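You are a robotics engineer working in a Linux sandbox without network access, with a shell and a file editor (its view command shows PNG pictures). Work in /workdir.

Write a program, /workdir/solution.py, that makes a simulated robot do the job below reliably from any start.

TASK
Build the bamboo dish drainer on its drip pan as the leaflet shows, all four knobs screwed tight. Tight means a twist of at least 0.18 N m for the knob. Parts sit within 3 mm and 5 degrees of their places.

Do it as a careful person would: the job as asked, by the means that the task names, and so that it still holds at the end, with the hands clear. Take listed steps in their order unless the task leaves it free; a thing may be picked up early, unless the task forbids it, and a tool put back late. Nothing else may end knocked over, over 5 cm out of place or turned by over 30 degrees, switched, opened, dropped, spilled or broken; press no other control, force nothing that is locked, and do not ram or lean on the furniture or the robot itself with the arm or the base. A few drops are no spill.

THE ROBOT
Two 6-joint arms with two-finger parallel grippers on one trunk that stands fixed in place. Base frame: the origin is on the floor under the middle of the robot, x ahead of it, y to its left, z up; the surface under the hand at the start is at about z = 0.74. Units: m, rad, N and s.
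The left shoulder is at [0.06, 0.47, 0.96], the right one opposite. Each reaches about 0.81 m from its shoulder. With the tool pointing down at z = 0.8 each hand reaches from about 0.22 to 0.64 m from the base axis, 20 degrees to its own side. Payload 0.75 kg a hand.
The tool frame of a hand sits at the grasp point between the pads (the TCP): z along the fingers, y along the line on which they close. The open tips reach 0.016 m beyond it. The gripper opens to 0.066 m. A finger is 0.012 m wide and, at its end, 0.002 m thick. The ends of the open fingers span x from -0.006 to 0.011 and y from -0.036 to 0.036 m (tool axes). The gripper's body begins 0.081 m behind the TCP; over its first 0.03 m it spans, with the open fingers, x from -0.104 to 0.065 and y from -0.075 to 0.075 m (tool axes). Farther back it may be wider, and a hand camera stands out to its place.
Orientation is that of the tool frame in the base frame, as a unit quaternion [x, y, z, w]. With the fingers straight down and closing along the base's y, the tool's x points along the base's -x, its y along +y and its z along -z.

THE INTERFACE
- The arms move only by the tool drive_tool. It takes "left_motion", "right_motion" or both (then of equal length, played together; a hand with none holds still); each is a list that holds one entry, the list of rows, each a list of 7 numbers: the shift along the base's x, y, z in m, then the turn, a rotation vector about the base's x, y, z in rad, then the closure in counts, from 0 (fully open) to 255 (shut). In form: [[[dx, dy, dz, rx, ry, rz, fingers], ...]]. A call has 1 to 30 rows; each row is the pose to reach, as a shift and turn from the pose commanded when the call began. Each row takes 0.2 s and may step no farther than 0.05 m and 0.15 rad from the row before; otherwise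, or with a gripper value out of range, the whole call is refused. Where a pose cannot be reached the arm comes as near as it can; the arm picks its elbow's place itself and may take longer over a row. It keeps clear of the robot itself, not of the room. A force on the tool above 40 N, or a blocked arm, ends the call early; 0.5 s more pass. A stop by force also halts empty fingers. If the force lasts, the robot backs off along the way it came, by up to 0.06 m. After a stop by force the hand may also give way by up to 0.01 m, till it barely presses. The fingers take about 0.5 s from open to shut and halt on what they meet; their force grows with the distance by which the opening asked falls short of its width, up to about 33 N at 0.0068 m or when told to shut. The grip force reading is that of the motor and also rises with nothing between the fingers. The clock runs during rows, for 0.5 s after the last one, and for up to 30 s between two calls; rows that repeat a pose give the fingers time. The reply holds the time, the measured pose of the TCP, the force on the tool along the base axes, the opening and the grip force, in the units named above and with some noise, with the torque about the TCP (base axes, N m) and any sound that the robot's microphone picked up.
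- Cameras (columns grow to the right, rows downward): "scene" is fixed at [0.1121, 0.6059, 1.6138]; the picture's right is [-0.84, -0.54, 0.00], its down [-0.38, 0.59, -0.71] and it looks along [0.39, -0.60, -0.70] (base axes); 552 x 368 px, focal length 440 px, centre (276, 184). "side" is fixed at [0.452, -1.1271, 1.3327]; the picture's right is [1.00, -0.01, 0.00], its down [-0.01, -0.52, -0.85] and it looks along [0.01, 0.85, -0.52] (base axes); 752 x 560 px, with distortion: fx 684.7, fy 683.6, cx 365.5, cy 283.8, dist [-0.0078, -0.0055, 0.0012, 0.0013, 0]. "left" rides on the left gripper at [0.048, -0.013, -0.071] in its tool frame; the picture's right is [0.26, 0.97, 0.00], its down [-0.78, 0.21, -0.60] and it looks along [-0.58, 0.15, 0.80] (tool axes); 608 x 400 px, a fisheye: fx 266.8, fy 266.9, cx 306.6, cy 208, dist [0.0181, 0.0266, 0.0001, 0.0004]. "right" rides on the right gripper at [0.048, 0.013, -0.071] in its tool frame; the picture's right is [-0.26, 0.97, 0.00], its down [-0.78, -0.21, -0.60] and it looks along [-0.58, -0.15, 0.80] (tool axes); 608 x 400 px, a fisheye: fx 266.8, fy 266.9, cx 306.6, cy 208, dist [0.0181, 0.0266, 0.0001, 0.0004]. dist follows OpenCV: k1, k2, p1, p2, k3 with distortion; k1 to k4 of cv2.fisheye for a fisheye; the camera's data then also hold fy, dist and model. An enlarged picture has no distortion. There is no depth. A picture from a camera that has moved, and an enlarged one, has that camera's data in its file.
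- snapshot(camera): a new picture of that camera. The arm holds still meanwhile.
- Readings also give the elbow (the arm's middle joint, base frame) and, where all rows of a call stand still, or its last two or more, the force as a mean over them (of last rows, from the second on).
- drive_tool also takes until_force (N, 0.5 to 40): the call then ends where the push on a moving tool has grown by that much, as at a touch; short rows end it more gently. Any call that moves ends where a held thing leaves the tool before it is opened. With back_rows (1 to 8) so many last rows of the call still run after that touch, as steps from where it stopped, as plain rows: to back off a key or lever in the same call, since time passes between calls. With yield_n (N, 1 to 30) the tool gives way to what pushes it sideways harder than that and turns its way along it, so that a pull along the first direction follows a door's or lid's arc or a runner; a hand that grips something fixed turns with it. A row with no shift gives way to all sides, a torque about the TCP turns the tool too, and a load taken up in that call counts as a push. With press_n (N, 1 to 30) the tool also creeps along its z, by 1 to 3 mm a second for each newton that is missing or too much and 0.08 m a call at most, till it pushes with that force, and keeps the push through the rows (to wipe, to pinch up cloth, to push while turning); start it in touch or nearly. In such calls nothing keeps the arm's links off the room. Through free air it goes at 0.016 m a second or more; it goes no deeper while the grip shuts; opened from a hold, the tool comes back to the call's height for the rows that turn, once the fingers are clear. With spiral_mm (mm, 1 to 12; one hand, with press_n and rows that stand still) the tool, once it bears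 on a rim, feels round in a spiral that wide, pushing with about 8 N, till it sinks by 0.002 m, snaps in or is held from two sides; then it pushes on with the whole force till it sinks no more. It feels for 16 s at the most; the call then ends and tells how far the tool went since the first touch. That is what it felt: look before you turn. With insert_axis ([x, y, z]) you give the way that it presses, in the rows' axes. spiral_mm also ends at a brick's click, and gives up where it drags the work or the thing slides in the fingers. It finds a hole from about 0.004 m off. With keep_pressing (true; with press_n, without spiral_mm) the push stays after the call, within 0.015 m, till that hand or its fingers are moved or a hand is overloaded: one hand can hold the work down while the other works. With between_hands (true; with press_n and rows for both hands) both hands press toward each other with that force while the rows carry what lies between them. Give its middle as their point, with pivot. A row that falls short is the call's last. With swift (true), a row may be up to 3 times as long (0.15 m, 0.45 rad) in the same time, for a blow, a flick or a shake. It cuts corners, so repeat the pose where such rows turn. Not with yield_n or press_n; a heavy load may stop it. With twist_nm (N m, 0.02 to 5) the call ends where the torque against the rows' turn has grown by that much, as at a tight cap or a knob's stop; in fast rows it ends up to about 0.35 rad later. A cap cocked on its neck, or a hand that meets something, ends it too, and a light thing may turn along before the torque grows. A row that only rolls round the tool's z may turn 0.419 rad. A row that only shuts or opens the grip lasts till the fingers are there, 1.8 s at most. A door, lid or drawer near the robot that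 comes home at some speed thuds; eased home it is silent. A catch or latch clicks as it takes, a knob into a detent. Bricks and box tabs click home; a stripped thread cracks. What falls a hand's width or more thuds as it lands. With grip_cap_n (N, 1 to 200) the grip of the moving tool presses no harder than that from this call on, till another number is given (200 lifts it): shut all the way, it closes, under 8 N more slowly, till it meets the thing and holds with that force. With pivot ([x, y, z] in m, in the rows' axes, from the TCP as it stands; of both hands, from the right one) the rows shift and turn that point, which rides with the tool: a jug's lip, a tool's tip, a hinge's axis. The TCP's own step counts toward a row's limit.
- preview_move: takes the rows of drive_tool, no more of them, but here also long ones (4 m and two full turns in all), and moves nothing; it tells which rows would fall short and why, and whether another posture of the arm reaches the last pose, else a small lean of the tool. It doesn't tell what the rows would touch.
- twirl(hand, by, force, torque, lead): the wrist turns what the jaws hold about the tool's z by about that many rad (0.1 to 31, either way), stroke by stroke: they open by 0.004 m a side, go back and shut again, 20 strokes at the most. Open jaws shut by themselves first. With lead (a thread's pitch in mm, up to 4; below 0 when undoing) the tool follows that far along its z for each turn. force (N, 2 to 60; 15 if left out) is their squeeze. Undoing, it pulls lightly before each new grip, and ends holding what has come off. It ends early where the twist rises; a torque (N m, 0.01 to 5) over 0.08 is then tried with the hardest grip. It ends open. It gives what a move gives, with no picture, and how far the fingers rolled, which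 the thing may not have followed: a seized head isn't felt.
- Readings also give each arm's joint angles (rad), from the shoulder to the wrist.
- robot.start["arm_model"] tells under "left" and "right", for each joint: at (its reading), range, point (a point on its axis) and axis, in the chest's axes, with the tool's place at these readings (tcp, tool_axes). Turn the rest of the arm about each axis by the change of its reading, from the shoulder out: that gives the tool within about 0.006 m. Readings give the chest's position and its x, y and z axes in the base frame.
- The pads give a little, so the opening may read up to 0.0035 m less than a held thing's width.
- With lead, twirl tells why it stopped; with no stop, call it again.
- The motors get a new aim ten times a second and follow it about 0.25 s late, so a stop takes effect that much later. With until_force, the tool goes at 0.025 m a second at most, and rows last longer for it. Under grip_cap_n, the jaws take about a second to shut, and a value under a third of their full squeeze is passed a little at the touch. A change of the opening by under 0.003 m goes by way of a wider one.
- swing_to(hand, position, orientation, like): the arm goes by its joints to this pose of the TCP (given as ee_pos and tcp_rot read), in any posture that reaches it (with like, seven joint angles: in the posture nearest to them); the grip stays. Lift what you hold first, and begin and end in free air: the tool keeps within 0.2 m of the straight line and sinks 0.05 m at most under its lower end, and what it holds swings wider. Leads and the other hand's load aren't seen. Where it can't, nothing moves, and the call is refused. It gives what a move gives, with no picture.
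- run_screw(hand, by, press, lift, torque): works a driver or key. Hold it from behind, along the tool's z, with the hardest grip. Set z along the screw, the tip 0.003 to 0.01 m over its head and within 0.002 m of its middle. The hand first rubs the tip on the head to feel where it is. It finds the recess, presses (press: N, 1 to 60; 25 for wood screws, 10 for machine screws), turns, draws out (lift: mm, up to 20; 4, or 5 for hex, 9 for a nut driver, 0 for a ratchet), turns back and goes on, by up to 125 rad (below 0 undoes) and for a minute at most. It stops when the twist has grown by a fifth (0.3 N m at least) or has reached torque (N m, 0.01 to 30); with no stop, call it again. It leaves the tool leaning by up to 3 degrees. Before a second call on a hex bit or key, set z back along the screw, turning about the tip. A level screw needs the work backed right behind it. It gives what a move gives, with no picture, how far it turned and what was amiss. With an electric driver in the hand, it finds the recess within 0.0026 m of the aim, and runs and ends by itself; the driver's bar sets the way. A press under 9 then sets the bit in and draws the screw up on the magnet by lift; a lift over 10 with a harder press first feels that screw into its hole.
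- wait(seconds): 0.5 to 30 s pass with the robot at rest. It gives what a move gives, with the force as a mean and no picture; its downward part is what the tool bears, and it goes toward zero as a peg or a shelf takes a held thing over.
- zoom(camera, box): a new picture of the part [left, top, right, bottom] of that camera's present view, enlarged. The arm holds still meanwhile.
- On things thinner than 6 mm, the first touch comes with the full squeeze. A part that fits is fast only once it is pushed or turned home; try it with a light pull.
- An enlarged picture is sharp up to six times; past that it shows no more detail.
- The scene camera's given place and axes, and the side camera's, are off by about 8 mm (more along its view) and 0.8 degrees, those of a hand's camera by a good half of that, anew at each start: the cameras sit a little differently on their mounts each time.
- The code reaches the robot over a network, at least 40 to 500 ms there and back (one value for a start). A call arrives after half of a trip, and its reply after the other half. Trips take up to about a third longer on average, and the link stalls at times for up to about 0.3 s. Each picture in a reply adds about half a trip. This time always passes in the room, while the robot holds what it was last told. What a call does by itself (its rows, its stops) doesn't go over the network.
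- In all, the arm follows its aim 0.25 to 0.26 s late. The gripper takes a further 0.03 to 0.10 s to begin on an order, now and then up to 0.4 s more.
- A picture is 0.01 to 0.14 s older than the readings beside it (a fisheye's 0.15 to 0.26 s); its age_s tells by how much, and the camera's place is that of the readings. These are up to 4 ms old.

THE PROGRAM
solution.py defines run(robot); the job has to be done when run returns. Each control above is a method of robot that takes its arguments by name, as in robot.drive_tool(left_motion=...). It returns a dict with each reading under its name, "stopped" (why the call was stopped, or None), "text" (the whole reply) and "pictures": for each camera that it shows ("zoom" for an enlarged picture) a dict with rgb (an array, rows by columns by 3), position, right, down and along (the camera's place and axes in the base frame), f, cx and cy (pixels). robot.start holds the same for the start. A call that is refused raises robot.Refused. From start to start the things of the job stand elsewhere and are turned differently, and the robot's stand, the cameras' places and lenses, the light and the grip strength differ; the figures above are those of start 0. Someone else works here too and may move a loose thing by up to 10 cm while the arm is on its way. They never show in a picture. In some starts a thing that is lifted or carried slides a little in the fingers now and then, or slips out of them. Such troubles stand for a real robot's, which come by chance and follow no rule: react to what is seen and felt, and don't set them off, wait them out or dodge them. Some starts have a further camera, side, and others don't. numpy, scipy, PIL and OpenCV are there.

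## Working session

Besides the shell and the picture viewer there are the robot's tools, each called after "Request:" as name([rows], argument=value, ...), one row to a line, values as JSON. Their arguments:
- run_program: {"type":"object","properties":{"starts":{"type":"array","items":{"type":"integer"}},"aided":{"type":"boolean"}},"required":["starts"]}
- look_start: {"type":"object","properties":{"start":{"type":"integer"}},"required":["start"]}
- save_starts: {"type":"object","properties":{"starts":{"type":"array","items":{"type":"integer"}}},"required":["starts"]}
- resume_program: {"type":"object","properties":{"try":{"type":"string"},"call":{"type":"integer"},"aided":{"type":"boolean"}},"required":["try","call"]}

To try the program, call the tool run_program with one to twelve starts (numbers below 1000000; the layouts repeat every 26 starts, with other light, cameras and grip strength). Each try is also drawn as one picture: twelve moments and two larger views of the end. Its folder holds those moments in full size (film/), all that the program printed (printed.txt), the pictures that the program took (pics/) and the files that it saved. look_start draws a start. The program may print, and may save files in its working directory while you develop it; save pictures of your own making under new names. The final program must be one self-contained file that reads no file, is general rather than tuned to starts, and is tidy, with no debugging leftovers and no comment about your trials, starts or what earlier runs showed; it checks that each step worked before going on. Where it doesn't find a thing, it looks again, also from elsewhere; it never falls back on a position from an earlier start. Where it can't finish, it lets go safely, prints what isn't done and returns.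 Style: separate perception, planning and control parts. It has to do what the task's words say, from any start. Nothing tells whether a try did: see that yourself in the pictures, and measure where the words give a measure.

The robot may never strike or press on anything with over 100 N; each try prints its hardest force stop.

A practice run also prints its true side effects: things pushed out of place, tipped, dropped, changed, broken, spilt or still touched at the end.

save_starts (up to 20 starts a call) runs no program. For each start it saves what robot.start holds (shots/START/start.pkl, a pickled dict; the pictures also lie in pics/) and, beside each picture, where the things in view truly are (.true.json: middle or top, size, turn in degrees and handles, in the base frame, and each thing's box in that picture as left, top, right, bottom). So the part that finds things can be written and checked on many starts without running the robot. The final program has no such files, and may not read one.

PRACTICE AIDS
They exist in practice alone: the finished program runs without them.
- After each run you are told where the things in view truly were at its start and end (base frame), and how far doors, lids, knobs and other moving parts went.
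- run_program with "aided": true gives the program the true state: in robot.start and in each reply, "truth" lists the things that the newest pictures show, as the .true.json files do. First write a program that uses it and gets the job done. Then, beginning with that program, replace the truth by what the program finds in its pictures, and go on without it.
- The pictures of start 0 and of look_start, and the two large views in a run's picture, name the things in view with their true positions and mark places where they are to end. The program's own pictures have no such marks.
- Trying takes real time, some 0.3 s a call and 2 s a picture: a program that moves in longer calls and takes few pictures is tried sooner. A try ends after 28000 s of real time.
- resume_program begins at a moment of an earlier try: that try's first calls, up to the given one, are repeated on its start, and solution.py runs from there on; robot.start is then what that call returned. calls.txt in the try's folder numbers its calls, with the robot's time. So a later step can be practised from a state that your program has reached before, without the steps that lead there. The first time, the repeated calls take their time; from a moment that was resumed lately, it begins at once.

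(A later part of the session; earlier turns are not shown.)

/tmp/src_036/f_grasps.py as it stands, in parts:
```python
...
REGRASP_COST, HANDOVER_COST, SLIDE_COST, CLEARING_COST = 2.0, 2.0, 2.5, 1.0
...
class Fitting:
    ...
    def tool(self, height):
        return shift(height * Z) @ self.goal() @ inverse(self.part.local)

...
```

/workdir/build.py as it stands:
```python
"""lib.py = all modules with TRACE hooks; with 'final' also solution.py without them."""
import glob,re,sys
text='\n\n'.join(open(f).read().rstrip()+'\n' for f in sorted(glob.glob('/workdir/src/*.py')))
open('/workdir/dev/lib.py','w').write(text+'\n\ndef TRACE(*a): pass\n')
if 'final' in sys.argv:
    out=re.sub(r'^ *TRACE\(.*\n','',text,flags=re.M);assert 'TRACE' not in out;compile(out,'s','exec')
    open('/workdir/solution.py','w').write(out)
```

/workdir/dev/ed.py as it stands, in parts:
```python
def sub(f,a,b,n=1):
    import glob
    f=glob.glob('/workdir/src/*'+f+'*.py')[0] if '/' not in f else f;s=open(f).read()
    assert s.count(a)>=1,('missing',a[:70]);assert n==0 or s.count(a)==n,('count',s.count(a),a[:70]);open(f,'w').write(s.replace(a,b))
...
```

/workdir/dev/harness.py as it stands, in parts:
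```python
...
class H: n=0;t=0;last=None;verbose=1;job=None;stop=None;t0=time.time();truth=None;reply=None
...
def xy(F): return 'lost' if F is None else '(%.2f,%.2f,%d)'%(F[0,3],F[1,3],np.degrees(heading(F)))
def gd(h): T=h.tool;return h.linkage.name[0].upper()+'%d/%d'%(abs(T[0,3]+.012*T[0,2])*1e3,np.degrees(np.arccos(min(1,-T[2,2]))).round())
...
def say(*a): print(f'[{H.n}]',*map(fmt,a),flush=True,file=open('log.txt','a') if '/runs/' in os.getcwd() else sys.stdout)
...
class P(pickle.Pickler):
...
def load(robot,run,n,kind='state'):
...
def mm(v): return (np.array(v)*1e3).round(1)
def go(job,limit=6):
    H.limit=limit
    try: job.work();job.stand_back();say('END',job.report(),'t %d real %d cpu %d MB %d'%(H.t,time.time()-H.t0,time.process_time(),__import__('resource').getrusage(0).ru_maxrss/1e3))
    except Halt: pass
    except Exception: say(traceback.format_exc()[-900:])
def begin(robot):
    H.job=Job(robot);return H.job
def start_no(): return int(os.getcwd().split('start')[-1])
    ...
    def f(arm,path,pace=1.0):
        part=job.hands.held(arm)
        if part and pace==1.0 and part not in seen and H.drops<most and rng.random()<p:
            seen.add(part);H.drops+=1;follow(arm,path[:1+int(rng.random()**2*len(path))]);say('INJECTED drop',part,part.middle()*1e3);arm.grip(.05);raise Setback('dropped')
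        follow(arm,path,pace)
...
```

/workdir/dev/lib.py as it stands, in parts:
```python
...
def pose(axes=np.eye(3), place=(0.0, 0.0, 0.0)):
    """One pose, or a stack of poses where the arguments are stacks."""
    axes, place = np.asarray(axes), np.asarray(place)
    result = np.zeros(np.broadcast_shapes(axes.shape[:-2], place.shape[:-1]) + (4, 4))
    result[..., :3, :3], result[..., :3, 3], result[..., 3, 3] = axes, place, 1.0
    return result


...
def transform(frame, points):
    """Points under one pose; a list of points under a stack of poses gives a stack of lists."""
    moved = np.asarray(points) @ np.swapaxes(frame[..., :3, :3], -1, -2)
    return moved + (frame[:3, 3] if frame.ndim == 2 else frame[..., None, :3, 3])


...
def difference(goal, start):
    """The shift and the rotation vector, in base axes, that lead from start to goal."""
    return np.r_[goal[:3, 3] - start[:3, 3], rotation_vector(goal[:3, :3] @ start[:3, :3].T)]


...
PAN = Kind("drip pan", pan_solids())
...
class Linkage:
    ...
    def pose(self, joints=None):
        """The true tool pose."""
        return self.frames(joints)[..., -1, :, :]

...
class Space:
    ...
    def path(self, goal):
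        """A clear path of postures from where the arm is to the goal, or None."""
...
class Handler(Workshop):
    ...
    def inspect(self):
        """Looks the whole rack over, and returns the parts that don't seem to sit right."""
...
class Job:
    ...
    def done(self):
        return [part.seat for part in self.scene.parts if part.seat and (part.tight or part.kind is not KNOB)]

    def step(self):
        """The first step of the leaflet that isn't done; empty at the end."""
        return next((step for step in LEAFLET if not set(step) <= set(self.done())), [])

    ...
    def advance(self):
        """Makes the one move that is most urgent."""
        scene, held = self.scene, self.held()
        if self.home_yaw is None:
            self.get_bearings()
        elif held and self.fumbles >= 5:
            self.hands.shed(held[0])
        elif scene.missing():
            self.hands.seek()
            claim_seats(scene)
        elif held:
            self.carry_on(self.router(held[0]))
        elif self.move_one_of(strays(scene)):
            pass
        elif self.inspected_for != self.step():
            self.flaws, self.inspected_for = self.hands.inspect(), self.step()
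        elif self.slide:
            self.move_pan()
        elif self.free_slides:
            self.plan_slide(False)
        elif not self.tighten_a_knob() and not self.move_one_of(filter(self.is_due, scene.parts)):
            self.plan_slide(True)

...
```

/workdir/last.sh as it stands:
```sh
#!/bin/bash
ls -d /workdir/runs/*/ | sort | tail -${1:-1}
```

View /workdir/runs/036_start181/film.png

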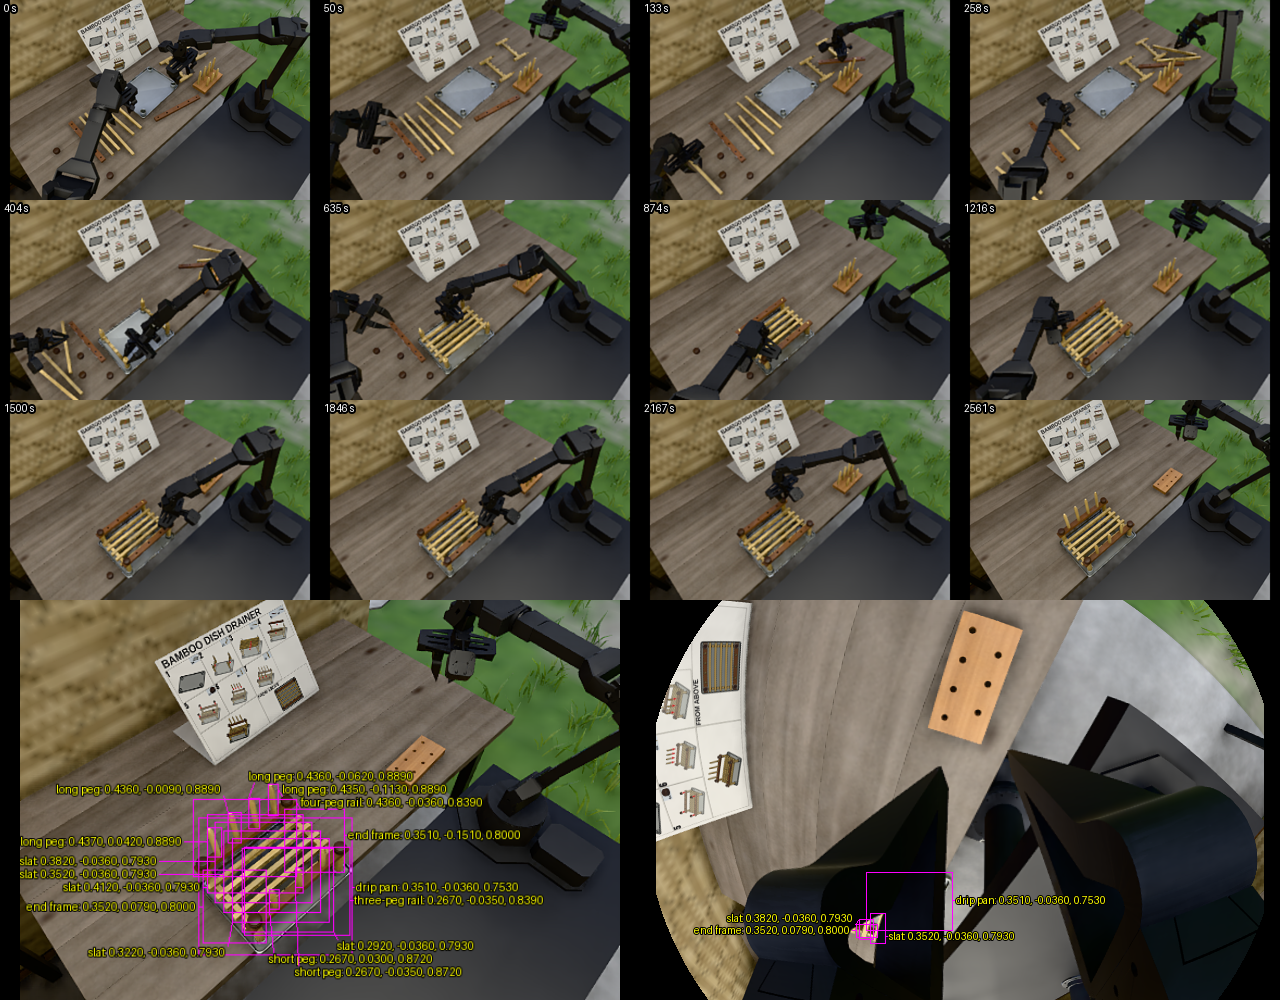

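```bash
cd /workdir && sed -n 333,522p src/f_grasps.py
```

```text
def rack_before(kind, station):
    """Roomy solids for what will stand on the pan by the time that a kind of part is due."""
    seats, margin = LEAFLET[0] + LEAFLET[2] * kind.is_round, box((-12, 12), (-12, 12), (0, 0))
    return [(Solid(seat.kind.bounds / MM + margin, "table"), station @ seat.local) for seat in seats]


def clearing_router(scene, part, sweep):
    """Routes a part out of the pan's way to where it is easily picked up, and if it can out of the pan's later way."""
    tray = Solid(box((-165, 165), (-135, 135), (0, 2)), "steel")
    rack = rack_before(part.kind, sweep[-1] if len(sweep) else scene.pan.pose())
    relief = Relief(scene.solids([part]) + scene.fixtures + [(tray, frame) for frame in sweep] + rack)
    goals, grasps = table_spots(scene, relief, part.kind, 300), GRASPS[part.kind]
    awkward = np.minimum(unfit_to_seat(part.kind, grasps), REGRASP_COST)
    fetching = np.min([grasp_costs(hand, relief, goals, grasps) + awkward for hand in scene.linkages], (0, 2, 3))
    points = transform(goals, part.kind.cloud[::4])
    in_strip = ((points[..., 0] < scene.table[0, 0] + 0.27) & (abs(points[..., 1]) < 0.25)).any(1)
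    sides = [np.sign(each.middle()[1]) for each in scene.located() if each.kind is part.kind is KNOB and each is not part]
    crowded = np.sign(goals[:, 1, 3]) * sum(sides) > 0
    return Router(scene, part, goals, fetching + in_strip + crowded + length(goals[:, :3, 3] - part.middle()), False)


def best_pick(routers):
    """Of several parts' routers the one with the cheapest way, with its first hold; None where there is no way."""
    for regrasping, lenient in ((False, False), (True, False), (False, True)):
        ranked = []
        for router in routers:
            if regrasping:
                router.allow_regrasps()
            ranked.append((*router.pick(lenient), router))
            if regrasping and ranked[-1][0] < 2 * HANDOVER_COST:
                break
        cost, hold, router = min(ranked, key=lambda item: item[0], default=(np.inf, None, None))
        if np.isfinite(cost):
            return router, hold
    return None


# ======================================================================================
# Planning: where the pan should stand
# ======================================================================================

# How far from its shoulder a hand reaches pointing straight down, and how far out the table's friction acts on the pan.
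UPRIGHT_REACH, FRICTION_RADIUS = 0.578, 0.125


@dataclass
class Slide:
    """A move of the pan over the table: the hold on it, and its poses on the way."""
    hold: Hold
    sweep: np.ndarray

    def blockers(self, scene):
        return [part for part, blocks in obstructions(scene, self.sweep[None]).items() if blocks[0]]


def pan_grasps(scene):
    """Ways to hold the pan: by its rim, by a socket or by a rail."""
    grasps, tilts = [], range(-48, 49, 12)
    for side in (-1, 1):
        for x in range(-75, 76, 25):
            grasps += grasps_at((x, side * 107.5, 10), np.eye(4), 4, 4, tilts)
        for y in range(-50, 51, 25):
            grasps += grasps_at((side * 137.5, y, 10), turn(Z, np.pi / 2), 4, 4, tilts)
    for x, y, facing in itertools.product(ENDS, SIDES, KNOB.spins):
        grasps += grasps_at((x, y, 21), facing, 6, 30, (0, 20, 36), 0.3)
    for rail, x in itertools.product(scene.parts, range(-80, 81, 40)):
        if rail.seat and rail.kind in RAILS:
            grasps += grasps_at((x, rail.local[1, 3] / MM, DECK - 7), np.eye(4), 7, 22, tilts)
    return Grasps(np.eye(4)[None], grasps)


def clear_on_pan(scene, local, grasps):
    """The tool's poses in the pan's frame for the grasps on a part there, and which of them have room."""
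    relief = Relief([(solid, part.pose()) for part in scene.group(scene.pan) for solid in part.kind.solids][5:])
    tools = local @ grasps.tools
    return tools, np.array([hand_is_clear(relief, scene.pan.pose() @ spins, width)
                            for spins, width in zip(tools, grasps.widths)])


def work_costs(scene, stations, seats, parts):
    """Roughly what it costs to fill each of the seats with the pan at each of the stations."""
    result = np.full((len(seats), len(stations)), np.inf)
    for linkage, kind in itertools.product(scene.linkages, {seat.kind for seat in seats}):
        grasps = GRASPS[kind]
        fetching = np.full(len(grasps.costs), HANDOVER_COST + 0.8)
        for part in (part for part in parts if part.kind is kind):
            relief = Relief(scene.solids([part]))
            fetching = np.minimum(fetching, grasp_costs(linkage, relief, part.pose()[None], grasps)[0].min(1))
        base = (fetching + grasps.costs / 2)[:, None] + unfit_to_seat(kind, grasps) + np.zeros(len(kind.spins))
        for row, seat in zip(result, seats):
            if seat.kind is kind:
                tools, clear = clear_on_pan(scene, seat.local, grasps)
                clear &= np.isfinite(base) & (tools[..., 2, 2] < -0.3)
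                costs = strain(linkage, stations[:, None] @ tools[clear], -0.04) + base[clear]
                np.minimum(row, costs.min(1, initial=np.inf), out=row)
    return result


def touches_pan(frames, part, margin):
    """For a stack of the pan's poses, whether it comes within the margin of the part."""
    points = transform(inverse(frames), transform(part.pose(), part.kind.cloud[::3]))
    return (abs(points[..., :2]) < PAN.high[:2] + margin).all(-1).any(-1)


def strays(scene):
    """Loose parts that lie on or against the pan, or on other parts."""
    return [part for part in scene.parts if part.kind in GRASPS and part.parent in (None, scene.pan) and not part.seat
            and (elevation(part.kind, part.pose()) > 0.005 or touches_pan(scene.pan.pose(), part, 0))]


def claim_seats(scene):
    """A loose part that is found sitting in a vacant seat has that seat."""
    for part in strays(scene):
        local = inverse(scene.pan.pose()) @ part.pose()
        for seat in itertools.chain(*LEAFLET):
            is_vacant = seat.kind is part.kind and all(each.seat is not seat for each in scene.parts)
            if is_vacant and Fitting(scene, part, seat, seat.nearest(local)).is_home():
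                scene.put(part, scene.pan, part.pose(), lying(0.001, 0.01), seat=seat)


def picking_tools(scene, part, ignored=()):
    """The tool poses in which some hand can pick a part up."""
    relief, grasps = Relief(scene.solids([part, *ignored]) + scene.fixtures), GRASPS[part.kind]
    costs = np.min([grasp_costs(hand, relief, part.pose()[None], grasps)[0] for hand in scene.linkages], 0)
    return part.pose() @ grasps.tools[np.isfinite(costs)]


def hems_in(scene, stations, part):
    """For each of the pan's poses, whether the rack will leave no room to pick a part up by the time it is due."""
    here, tools = scene.pan.pose(), picking_tools(scene, part, scene.group(scene.pan))
    relief = Relief(rack_before(part.kind, here))
    result = np.full(len(stations), len(tools) > 0)
    for tool in tools:
        result[result] = ~hand_is_clear(relief, here @ inverse(stations[result]) @ tool, GRASPS[part.kind].widths[0])
    return result


def obstructions(scene, sweeps):
    """For each part that lies on the table, whether it is in the way of each of the pan's sweeps."""
    return {part: touches_pan(sweeps[:, 1:], part, 0.006).any(1) | touches_pan(sweeps[:, -1], part, 0.015)
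            | hems_in(scene, sweeps[:, -1], part) for part in scene.lying() if part.kind in GRASPS}


def knob_costs(scene, stations):
    """A cost for each knob still to be tightened that an upright hand can't reach at a station, or only just."""
    done = [part.seat for part in scene.parts if part.tight]
    studs = np.reshape([seat.local[:3, 3] for step in LEAFLET for seat in step if seat.kind is KNOB and seat not in done], (-1, 3))
    far = np.min([length(transform(stations, studs)[..., :2] - hand.base()[:2, 3]) for hand in scene.linkages], 0)
    return np.interp(far - UPRIGHT_REACH, (-0.02, -0.01, -0.003, 0, 0.1), (0, 0.3, 1.2, 10, 15)).sum(1)


def plan_slide(scene, seats, parts, home_yaw, immovable, forced):
    """The slide that best serves the seats and the knobs, or None where the pan had better stay or can't be moved."""
    here = scene.pan.pose()
    start = np.array([*here[:2, 3], home_yaw + wrap(heading(here) - home_yaw)])
    stations = []
    for yaw in home_yaw + np.radians(range(-15, 16, 3)):
        nearest = scene.table[0, 0] - 0.003 - transform(turn(Z, yaw), PAN.corners)[:, 0].min()
        stations += itertools.product(nearest + np.array([0, 0.03, 0.08]), np.arange(-0.21, 0.22, 0.015), [yaw])
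    stations = np.array([start] + stations)
    sweeps = flat_pose(*np.linspace(start, stations, 9).T)
    ways = length((stations - start) * (1, 1, FRICTION_RADIUS))
    usable = ~touches_pan(sweeps[:, 2:], scene.block, 0.015).any(1) & (ways > 0.012)
    usable[0] = True
    sweeps, moves, ways = sweeps[usable], stations[usable] - start, ways[usable]

    grasps = pan_grasps(scene)
    tools, clear = clear_on_pan(scene, np.eye(4), grasps)
    tools, widths, fees = tools[clear], grasps.widths[clear[:, 0]], grasps.costs[clear[:, 0]]
    x, y = ((here @ tools)[:, :2, 3] - start[:2]).T
    swivel = abs(moves @ np.array([y, -x, np.full(len(x), FRICTION_RADIUS ** 2)])) / FRICTION_RADIUS ** 2
    holding = np.array([[strain(linkage, ends[:, None] @ tools).max(0) for linkage in scene.linkages] for ends in sweeps[:, ::8]])
    holding += (fees + 3 * swivel)[:, None]
    moving = SLIDE_COST + 2 * ways
    for part, blocks in obstructions(scene, sweeps).items():
        moving[blocks] += CLEARING_COST * (50 if part in immovable or not len(picking_tools(scene, part)) else 1)
    work = work_costs(scene, sweeps[:, -1], seats, parts)
    staying = knob_costs(scene, sweeps[:, -1]) + np.minimum(work, SLIDE_COST + HANDOVER_COST).sum(0)
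    staying += (sweeps[:, -1, 1, 3] / 0.09) ** 2
    moving[~np.isfinite(work).any(0) | (ways == 0)] = np.inf
    relief = Relief(scene.solids(scene.group(scene.pan) + [part for part in scene.lying() if part.kind in GRASPS]))
    for _ in range(300):
        cost, (station, hand, grasp) = least(holding + (moving + staying)[:, None, None], scene.pan.mishaps)
        if cost >= (np.inf if forced else staying[0]):
            break
        if hand_is_clear(relief, sweeps[station] @ tools[grasp], widths[grasp]).all():
            return Slide(Hold(scene.linkages[hand], tools[grasp], widths[grasp]), sweeps[station])
        holding[..., grasp] = np.inf
    return None
```

```bash
cd /workdir && cat dev/drift.py; python3 dev/drift.py 033 | head -40; cat sum.sh
```

```text
import sys; sys.path.insert(0,'/workdir/dev')
from harness import *
for d in sorted(glob.glob('/workdir/runs/%s_*'%sys.argv[1])):
    run=os.path.basename(d);o=[];last=None
    for n in sorted(int(f.split('_')[-1][:-4]) for f in glob.glob(d+'/state_*.pkl')):
        job,x=load(None,run,n);s=job.scene
        if not s.pan.located or s.table is None: continue
        k=len(job.done());over=(s.table[0,0]-transform(s.pan.pose(),PAN.corners)[:,0].min())*1e3
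        if k!=last and k in(1,2,7,9,10,11,12,13,17,20): o.append('%d:%d'%(k,over))
        last=k
    print(run,' '.join(o))
033_start132 1:1 2:2 7:3 9:3 10:3 11:4 12:9 13:9 17:9 20:9
033_start134 1:1 2:0 7:1 9:0 10:0 11:1 12:4 13:4 17:5 20:4
033_start136 
033_start139 1:0 2:1 7:1 9:0 10:3 11:2 12:8 13:19 17:19 20:19
033_start140 1:6 2:6 7:6 9:6 10:11 11:13 12:19 13:19 17:19 20:19
033_start141 1:2 2:5 7:3 9:2 10:6 11:13 12:14 13:15 17:16 20:15
033_start143 1:1 2:1 7:3 9:2 10:10 11:12 12:15 13:23 17:22 20:23
033_start145 1:4 2:3 7:3 9:3 10:3 11:7 12:7 13:14 17:14 20:14
#!/bin/bash
for d in $(/workdir/last.sh ${1:-1}); do echo "== $d"; python3 - $d <<'P'
import sys,re
o=''
for l in open(sys.argv[1]+'log.txt'):
    w=l.split()
    if ' OP pick' in l: o+=' %s%s:%s'%(w[0],w[3][:4],w[-7])
    elif ' OP screw' in l: o+='@'+w[0]
    elif ' OP slide' in l: o+=' %sSLIDE%s'%(w[0],''.join(w[6:8]))
    elif ' OP leg' in l: o+=':'+w[-7][1:-2] if 'None)' not in w[-7] else '>' if 'False' in l else ''
    elif 'SAVED lined' in l: o+='.'
    elif 'pan off' in l: o+=' '+l[l.index('off'):l.index('turned')]
    elif 'CALL' in l and 'torque grew' not in l and "None ['stops so" not in l: o+=' {'+l.strip()[:130]+'}'
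    elif re.search('SETBACK|END|INJECTED|Error|File ',l): o+='\n   '+l.strip()[:150]+' |'
print(o)
P
done
```

```bash
cd /workdir && grep -n "SLIDE_COST.*=" src/f_grasps.py | head -2; cat > /tmp/e2.py <<'EOF'
import sys; sys.path.insert(0,'/workdir/dev')
from ed import *
sub('f_grasps','''def plan_slide(scene''','''def overhangs(scene, stations):
    """Whether the pan sticks out over the table's near edge by more than its rim's lip."""
    return transform(stations, PAN.corners)[..., 0].min(-1) < scene.table[0, 0] - 0.01


def plan_slide(scene''')
sub('f_grasps','''    staying += (sweeps[:, -1, 1, 3] / 0.09) ** 2
''','''    staying += (sweeps[:, -1, 1, 3] / 0.09) ** 2 + 3 * SLIDE_COST * overhangs(scene, sweeps[:, -1])
''')
sub('j_job','''            self.flaws, self.inspected_for = self.hands.inspect(), self.step()
''','''            self.flaws, self.inspected_for = self.hands.inspect(), self.step()
            self.free_slides = int(overhangs(scene, scene.pan.pose()))
''')
EOF
python3 /tmp/e2.py && python3 build.py && cat > dev/o1.py <<'EOF'
import sys; sys.path.insert(0,'/workdir/dev')
from harness import *
for d in sorted(glob.glob('/workdir/runs/%s_*'%sys.argv[1])):
    run=os.path.basename(d)
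    for n in sorted(int(f.split('_')[-1][:-4]) for f in glob.glob(d+'/state_*.pkl')):
        job,x=load(None,run,n);s=job.scene
        if len(job.done())==13 and job.inspected_for==job.step():
            t=time.time();job.plan_slide(False);sl=job.slide
            print(run,n,overhangs(s,s.pan.pose()),xy(s.pan.pose()),sl and (gd(sl.hold),mm(sl.hold.tool[:3,3]),mm(difference(sl.sweep[-1],sl.sweep[0]))),'%.1f'%(time.time()-t));break
EOF
timeout 550 python3 dev/o1.py 033
```

```text
126:REGRASP_COST, HANDOVER_COST, SLIDE_COST, CLEARING_COST = 2.0, 2.0, 2.5, 1.0
033_start132 839 False (0.37,-0.08,-82) None 2.4
033_start134 920 False (0.42,-0.01,-90) None 2.2
033_start139 791 True (0.40,0.01,-89) ('L77/0', array([-77.5, -84.6, 107.7]), array([ 20.1, -29.4,   0. ,   0. ,   0. ,  26.1])) 1.6
033_start140 888 True (0.40,-0.02,-88) ('L37/0', array([-37.5, -85.4, 107.7]), array([ 14.3,   3.1,   0. ,   0. ,   0. , -35.8])) 2.1
033_start141 757 True (0.40,-0.01,-90) ('L77/0', array([-77.5, -84.9, 107.7]), array([ 21.7,  -6.8,   0. ,   0. ,   0. , -69.1])) 2.0
033_start143 953 True (0.34,-0.20,-91) ('R78/12', array([ 75.5, -85.7, 107.8]), array([  82.9,  123.2,    0. ,    0. ,    0. , -312.9])) 2.7
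033_start145 770 True (0.36,-0.05,-87) ('R77/0', array([ 77.5, -84.5, 107.7]), array([  8.8,  17.9,   0. ,   0. ,   0. , -54.8])) 2.5
```

```bash
cd /workdir && cat > solution.py <<'EOF'
import sys; sys.path.insert(0,'/workdir/dev')
from harness import *
def run(robot):
    job=begin(robot)
    if start_no() in (181,176):
        advance=Job.advance;H.again=True
        def f(j):
            if H.again and len(j.done())==13:
                H.again=False;say('INJECTED retest')
                for p in j.scene.parts: p.tight=False
            advance(j)
        Job.advance=f
    go(job,14)
EOF
cd dev && cat mk.sh && timeout 500 ./mk.sh 6 3 | tail -8 | cut -c1-300
```

```text
#!/bin/bash
cd /workdir; python3 build.py; cd dev
echo "$@" | xargs -n1 -P2 timeout 200 python3 mock.py 2>&1 | cut -c1-${W:-1000}
3 calls 1979 pics 256 t 2943 cpu 59 FAIL  slat:L2/12>(0.52,0.28,-179) knob:R1/0>(0.57,-0.39,5) thre:R2/0>(0.48,-0.57,-21) slat:L2/24>(0.48,0.36,17) slat:L2/24>(0.48,0.47,12) knob:R1/36>(0.57,-0.28,67) SLIDER72/12(0.42,-0.00,-90) end :R85/45 end :R12/90>(0.56,-0.20,-11) end :R85/45 slat:L2/0 slat:L2/
6 calls 1970 pics 256 t 2911 cpu 66 FAIL  knob:R1/0>(0.40,-0.26,7) knob:L2/0>(0.38,0.26,80) knob:R0/0>(0.44,-0.29,34) thre:R2/0>(0.52,-0.47,-140) slat:L27/12>(0.57,0.28,179) slat:L2/24>(0.59,0.41,128) SLIDER52/12(0.42,-0.02,-89) end :R84/45 end :R17/90>(0.49,-0.70,-179) end :R85/45 slat:L2/12 slat:L
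```

```bash
cd /workdir && grep -n "twist\|torque" dev/mock.py | cut -c1-330
```

```text
19:            r.update({h+'_tcp_rot':Rotation.from_matrix(T[:3,:3]).as_quat(),h+'_ee_pos':T[:3,3],h+'_finger_gap':s.gap[h],h+'_force':[0,0,0],h+'_torque':[0,0,0]})
27:        return s.reply('torque' if 'twist_nm' in k else None)
```

```bash
cd /workdir && sed -i "19s/h+'_torque':\[0,0,0\]/h+'_torque':[0,0,.3]/" dev/mock.py && cd dev && W=200 timeout 500 ./mk.sh 6 3 13 5| tail -8
```

```text
3 calls 498 pics 228 t 997 cpu 80 DONE  slat:L2/12>(0.52,0.28,-179) knob:R1/0>(0.57,-0.39,5) thre:R2/0>(0.48,-0.57,-21) slat:L2/24>(0.48,0.36,17) slat:L2/24>(0.48,0.47,12) knob:R1/36>(0.57,-0.28,67) S
6 calls 491 pics 228 t 943 cpu 86 DONE  knob:R1/0>(0.40,-0.26,7) knob:L2/0>(0.38,0.26,80) knob:R0/0>(0.44,-0.29,34) thre:R2/0>(0.52,-0.47,-140) slat:L27/12>(0.57,0.28,179) slat:L2/24>(0.59,0.41,128) S
5 calls 522 pics 235 t 1079 cpu 63 DONE  thre:R2/0>(0.46,-0.59,153) slat:L2/12>(0.44,0.38,-49) SLIDER137/0(0.44,-0.12,-179) end :R85/45 end :R85/52 slat:L32/24 slat:L32/36 slat:L32/24:R32/36 slat:L32/
13 calls 483 pics 225 t 956 cpu 99 DONE  knob:L2/0>(0.37,0.27,96) knob:R2/0>(0.38,-0.33,-167) thre:R2/0>(0.51,-0.47,179) knob:R0/0>(0.41,-0.37,45) slat:L2/12>(0.41,0.34,-145) slat:L2/24>(0.41,0.39,-14
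```

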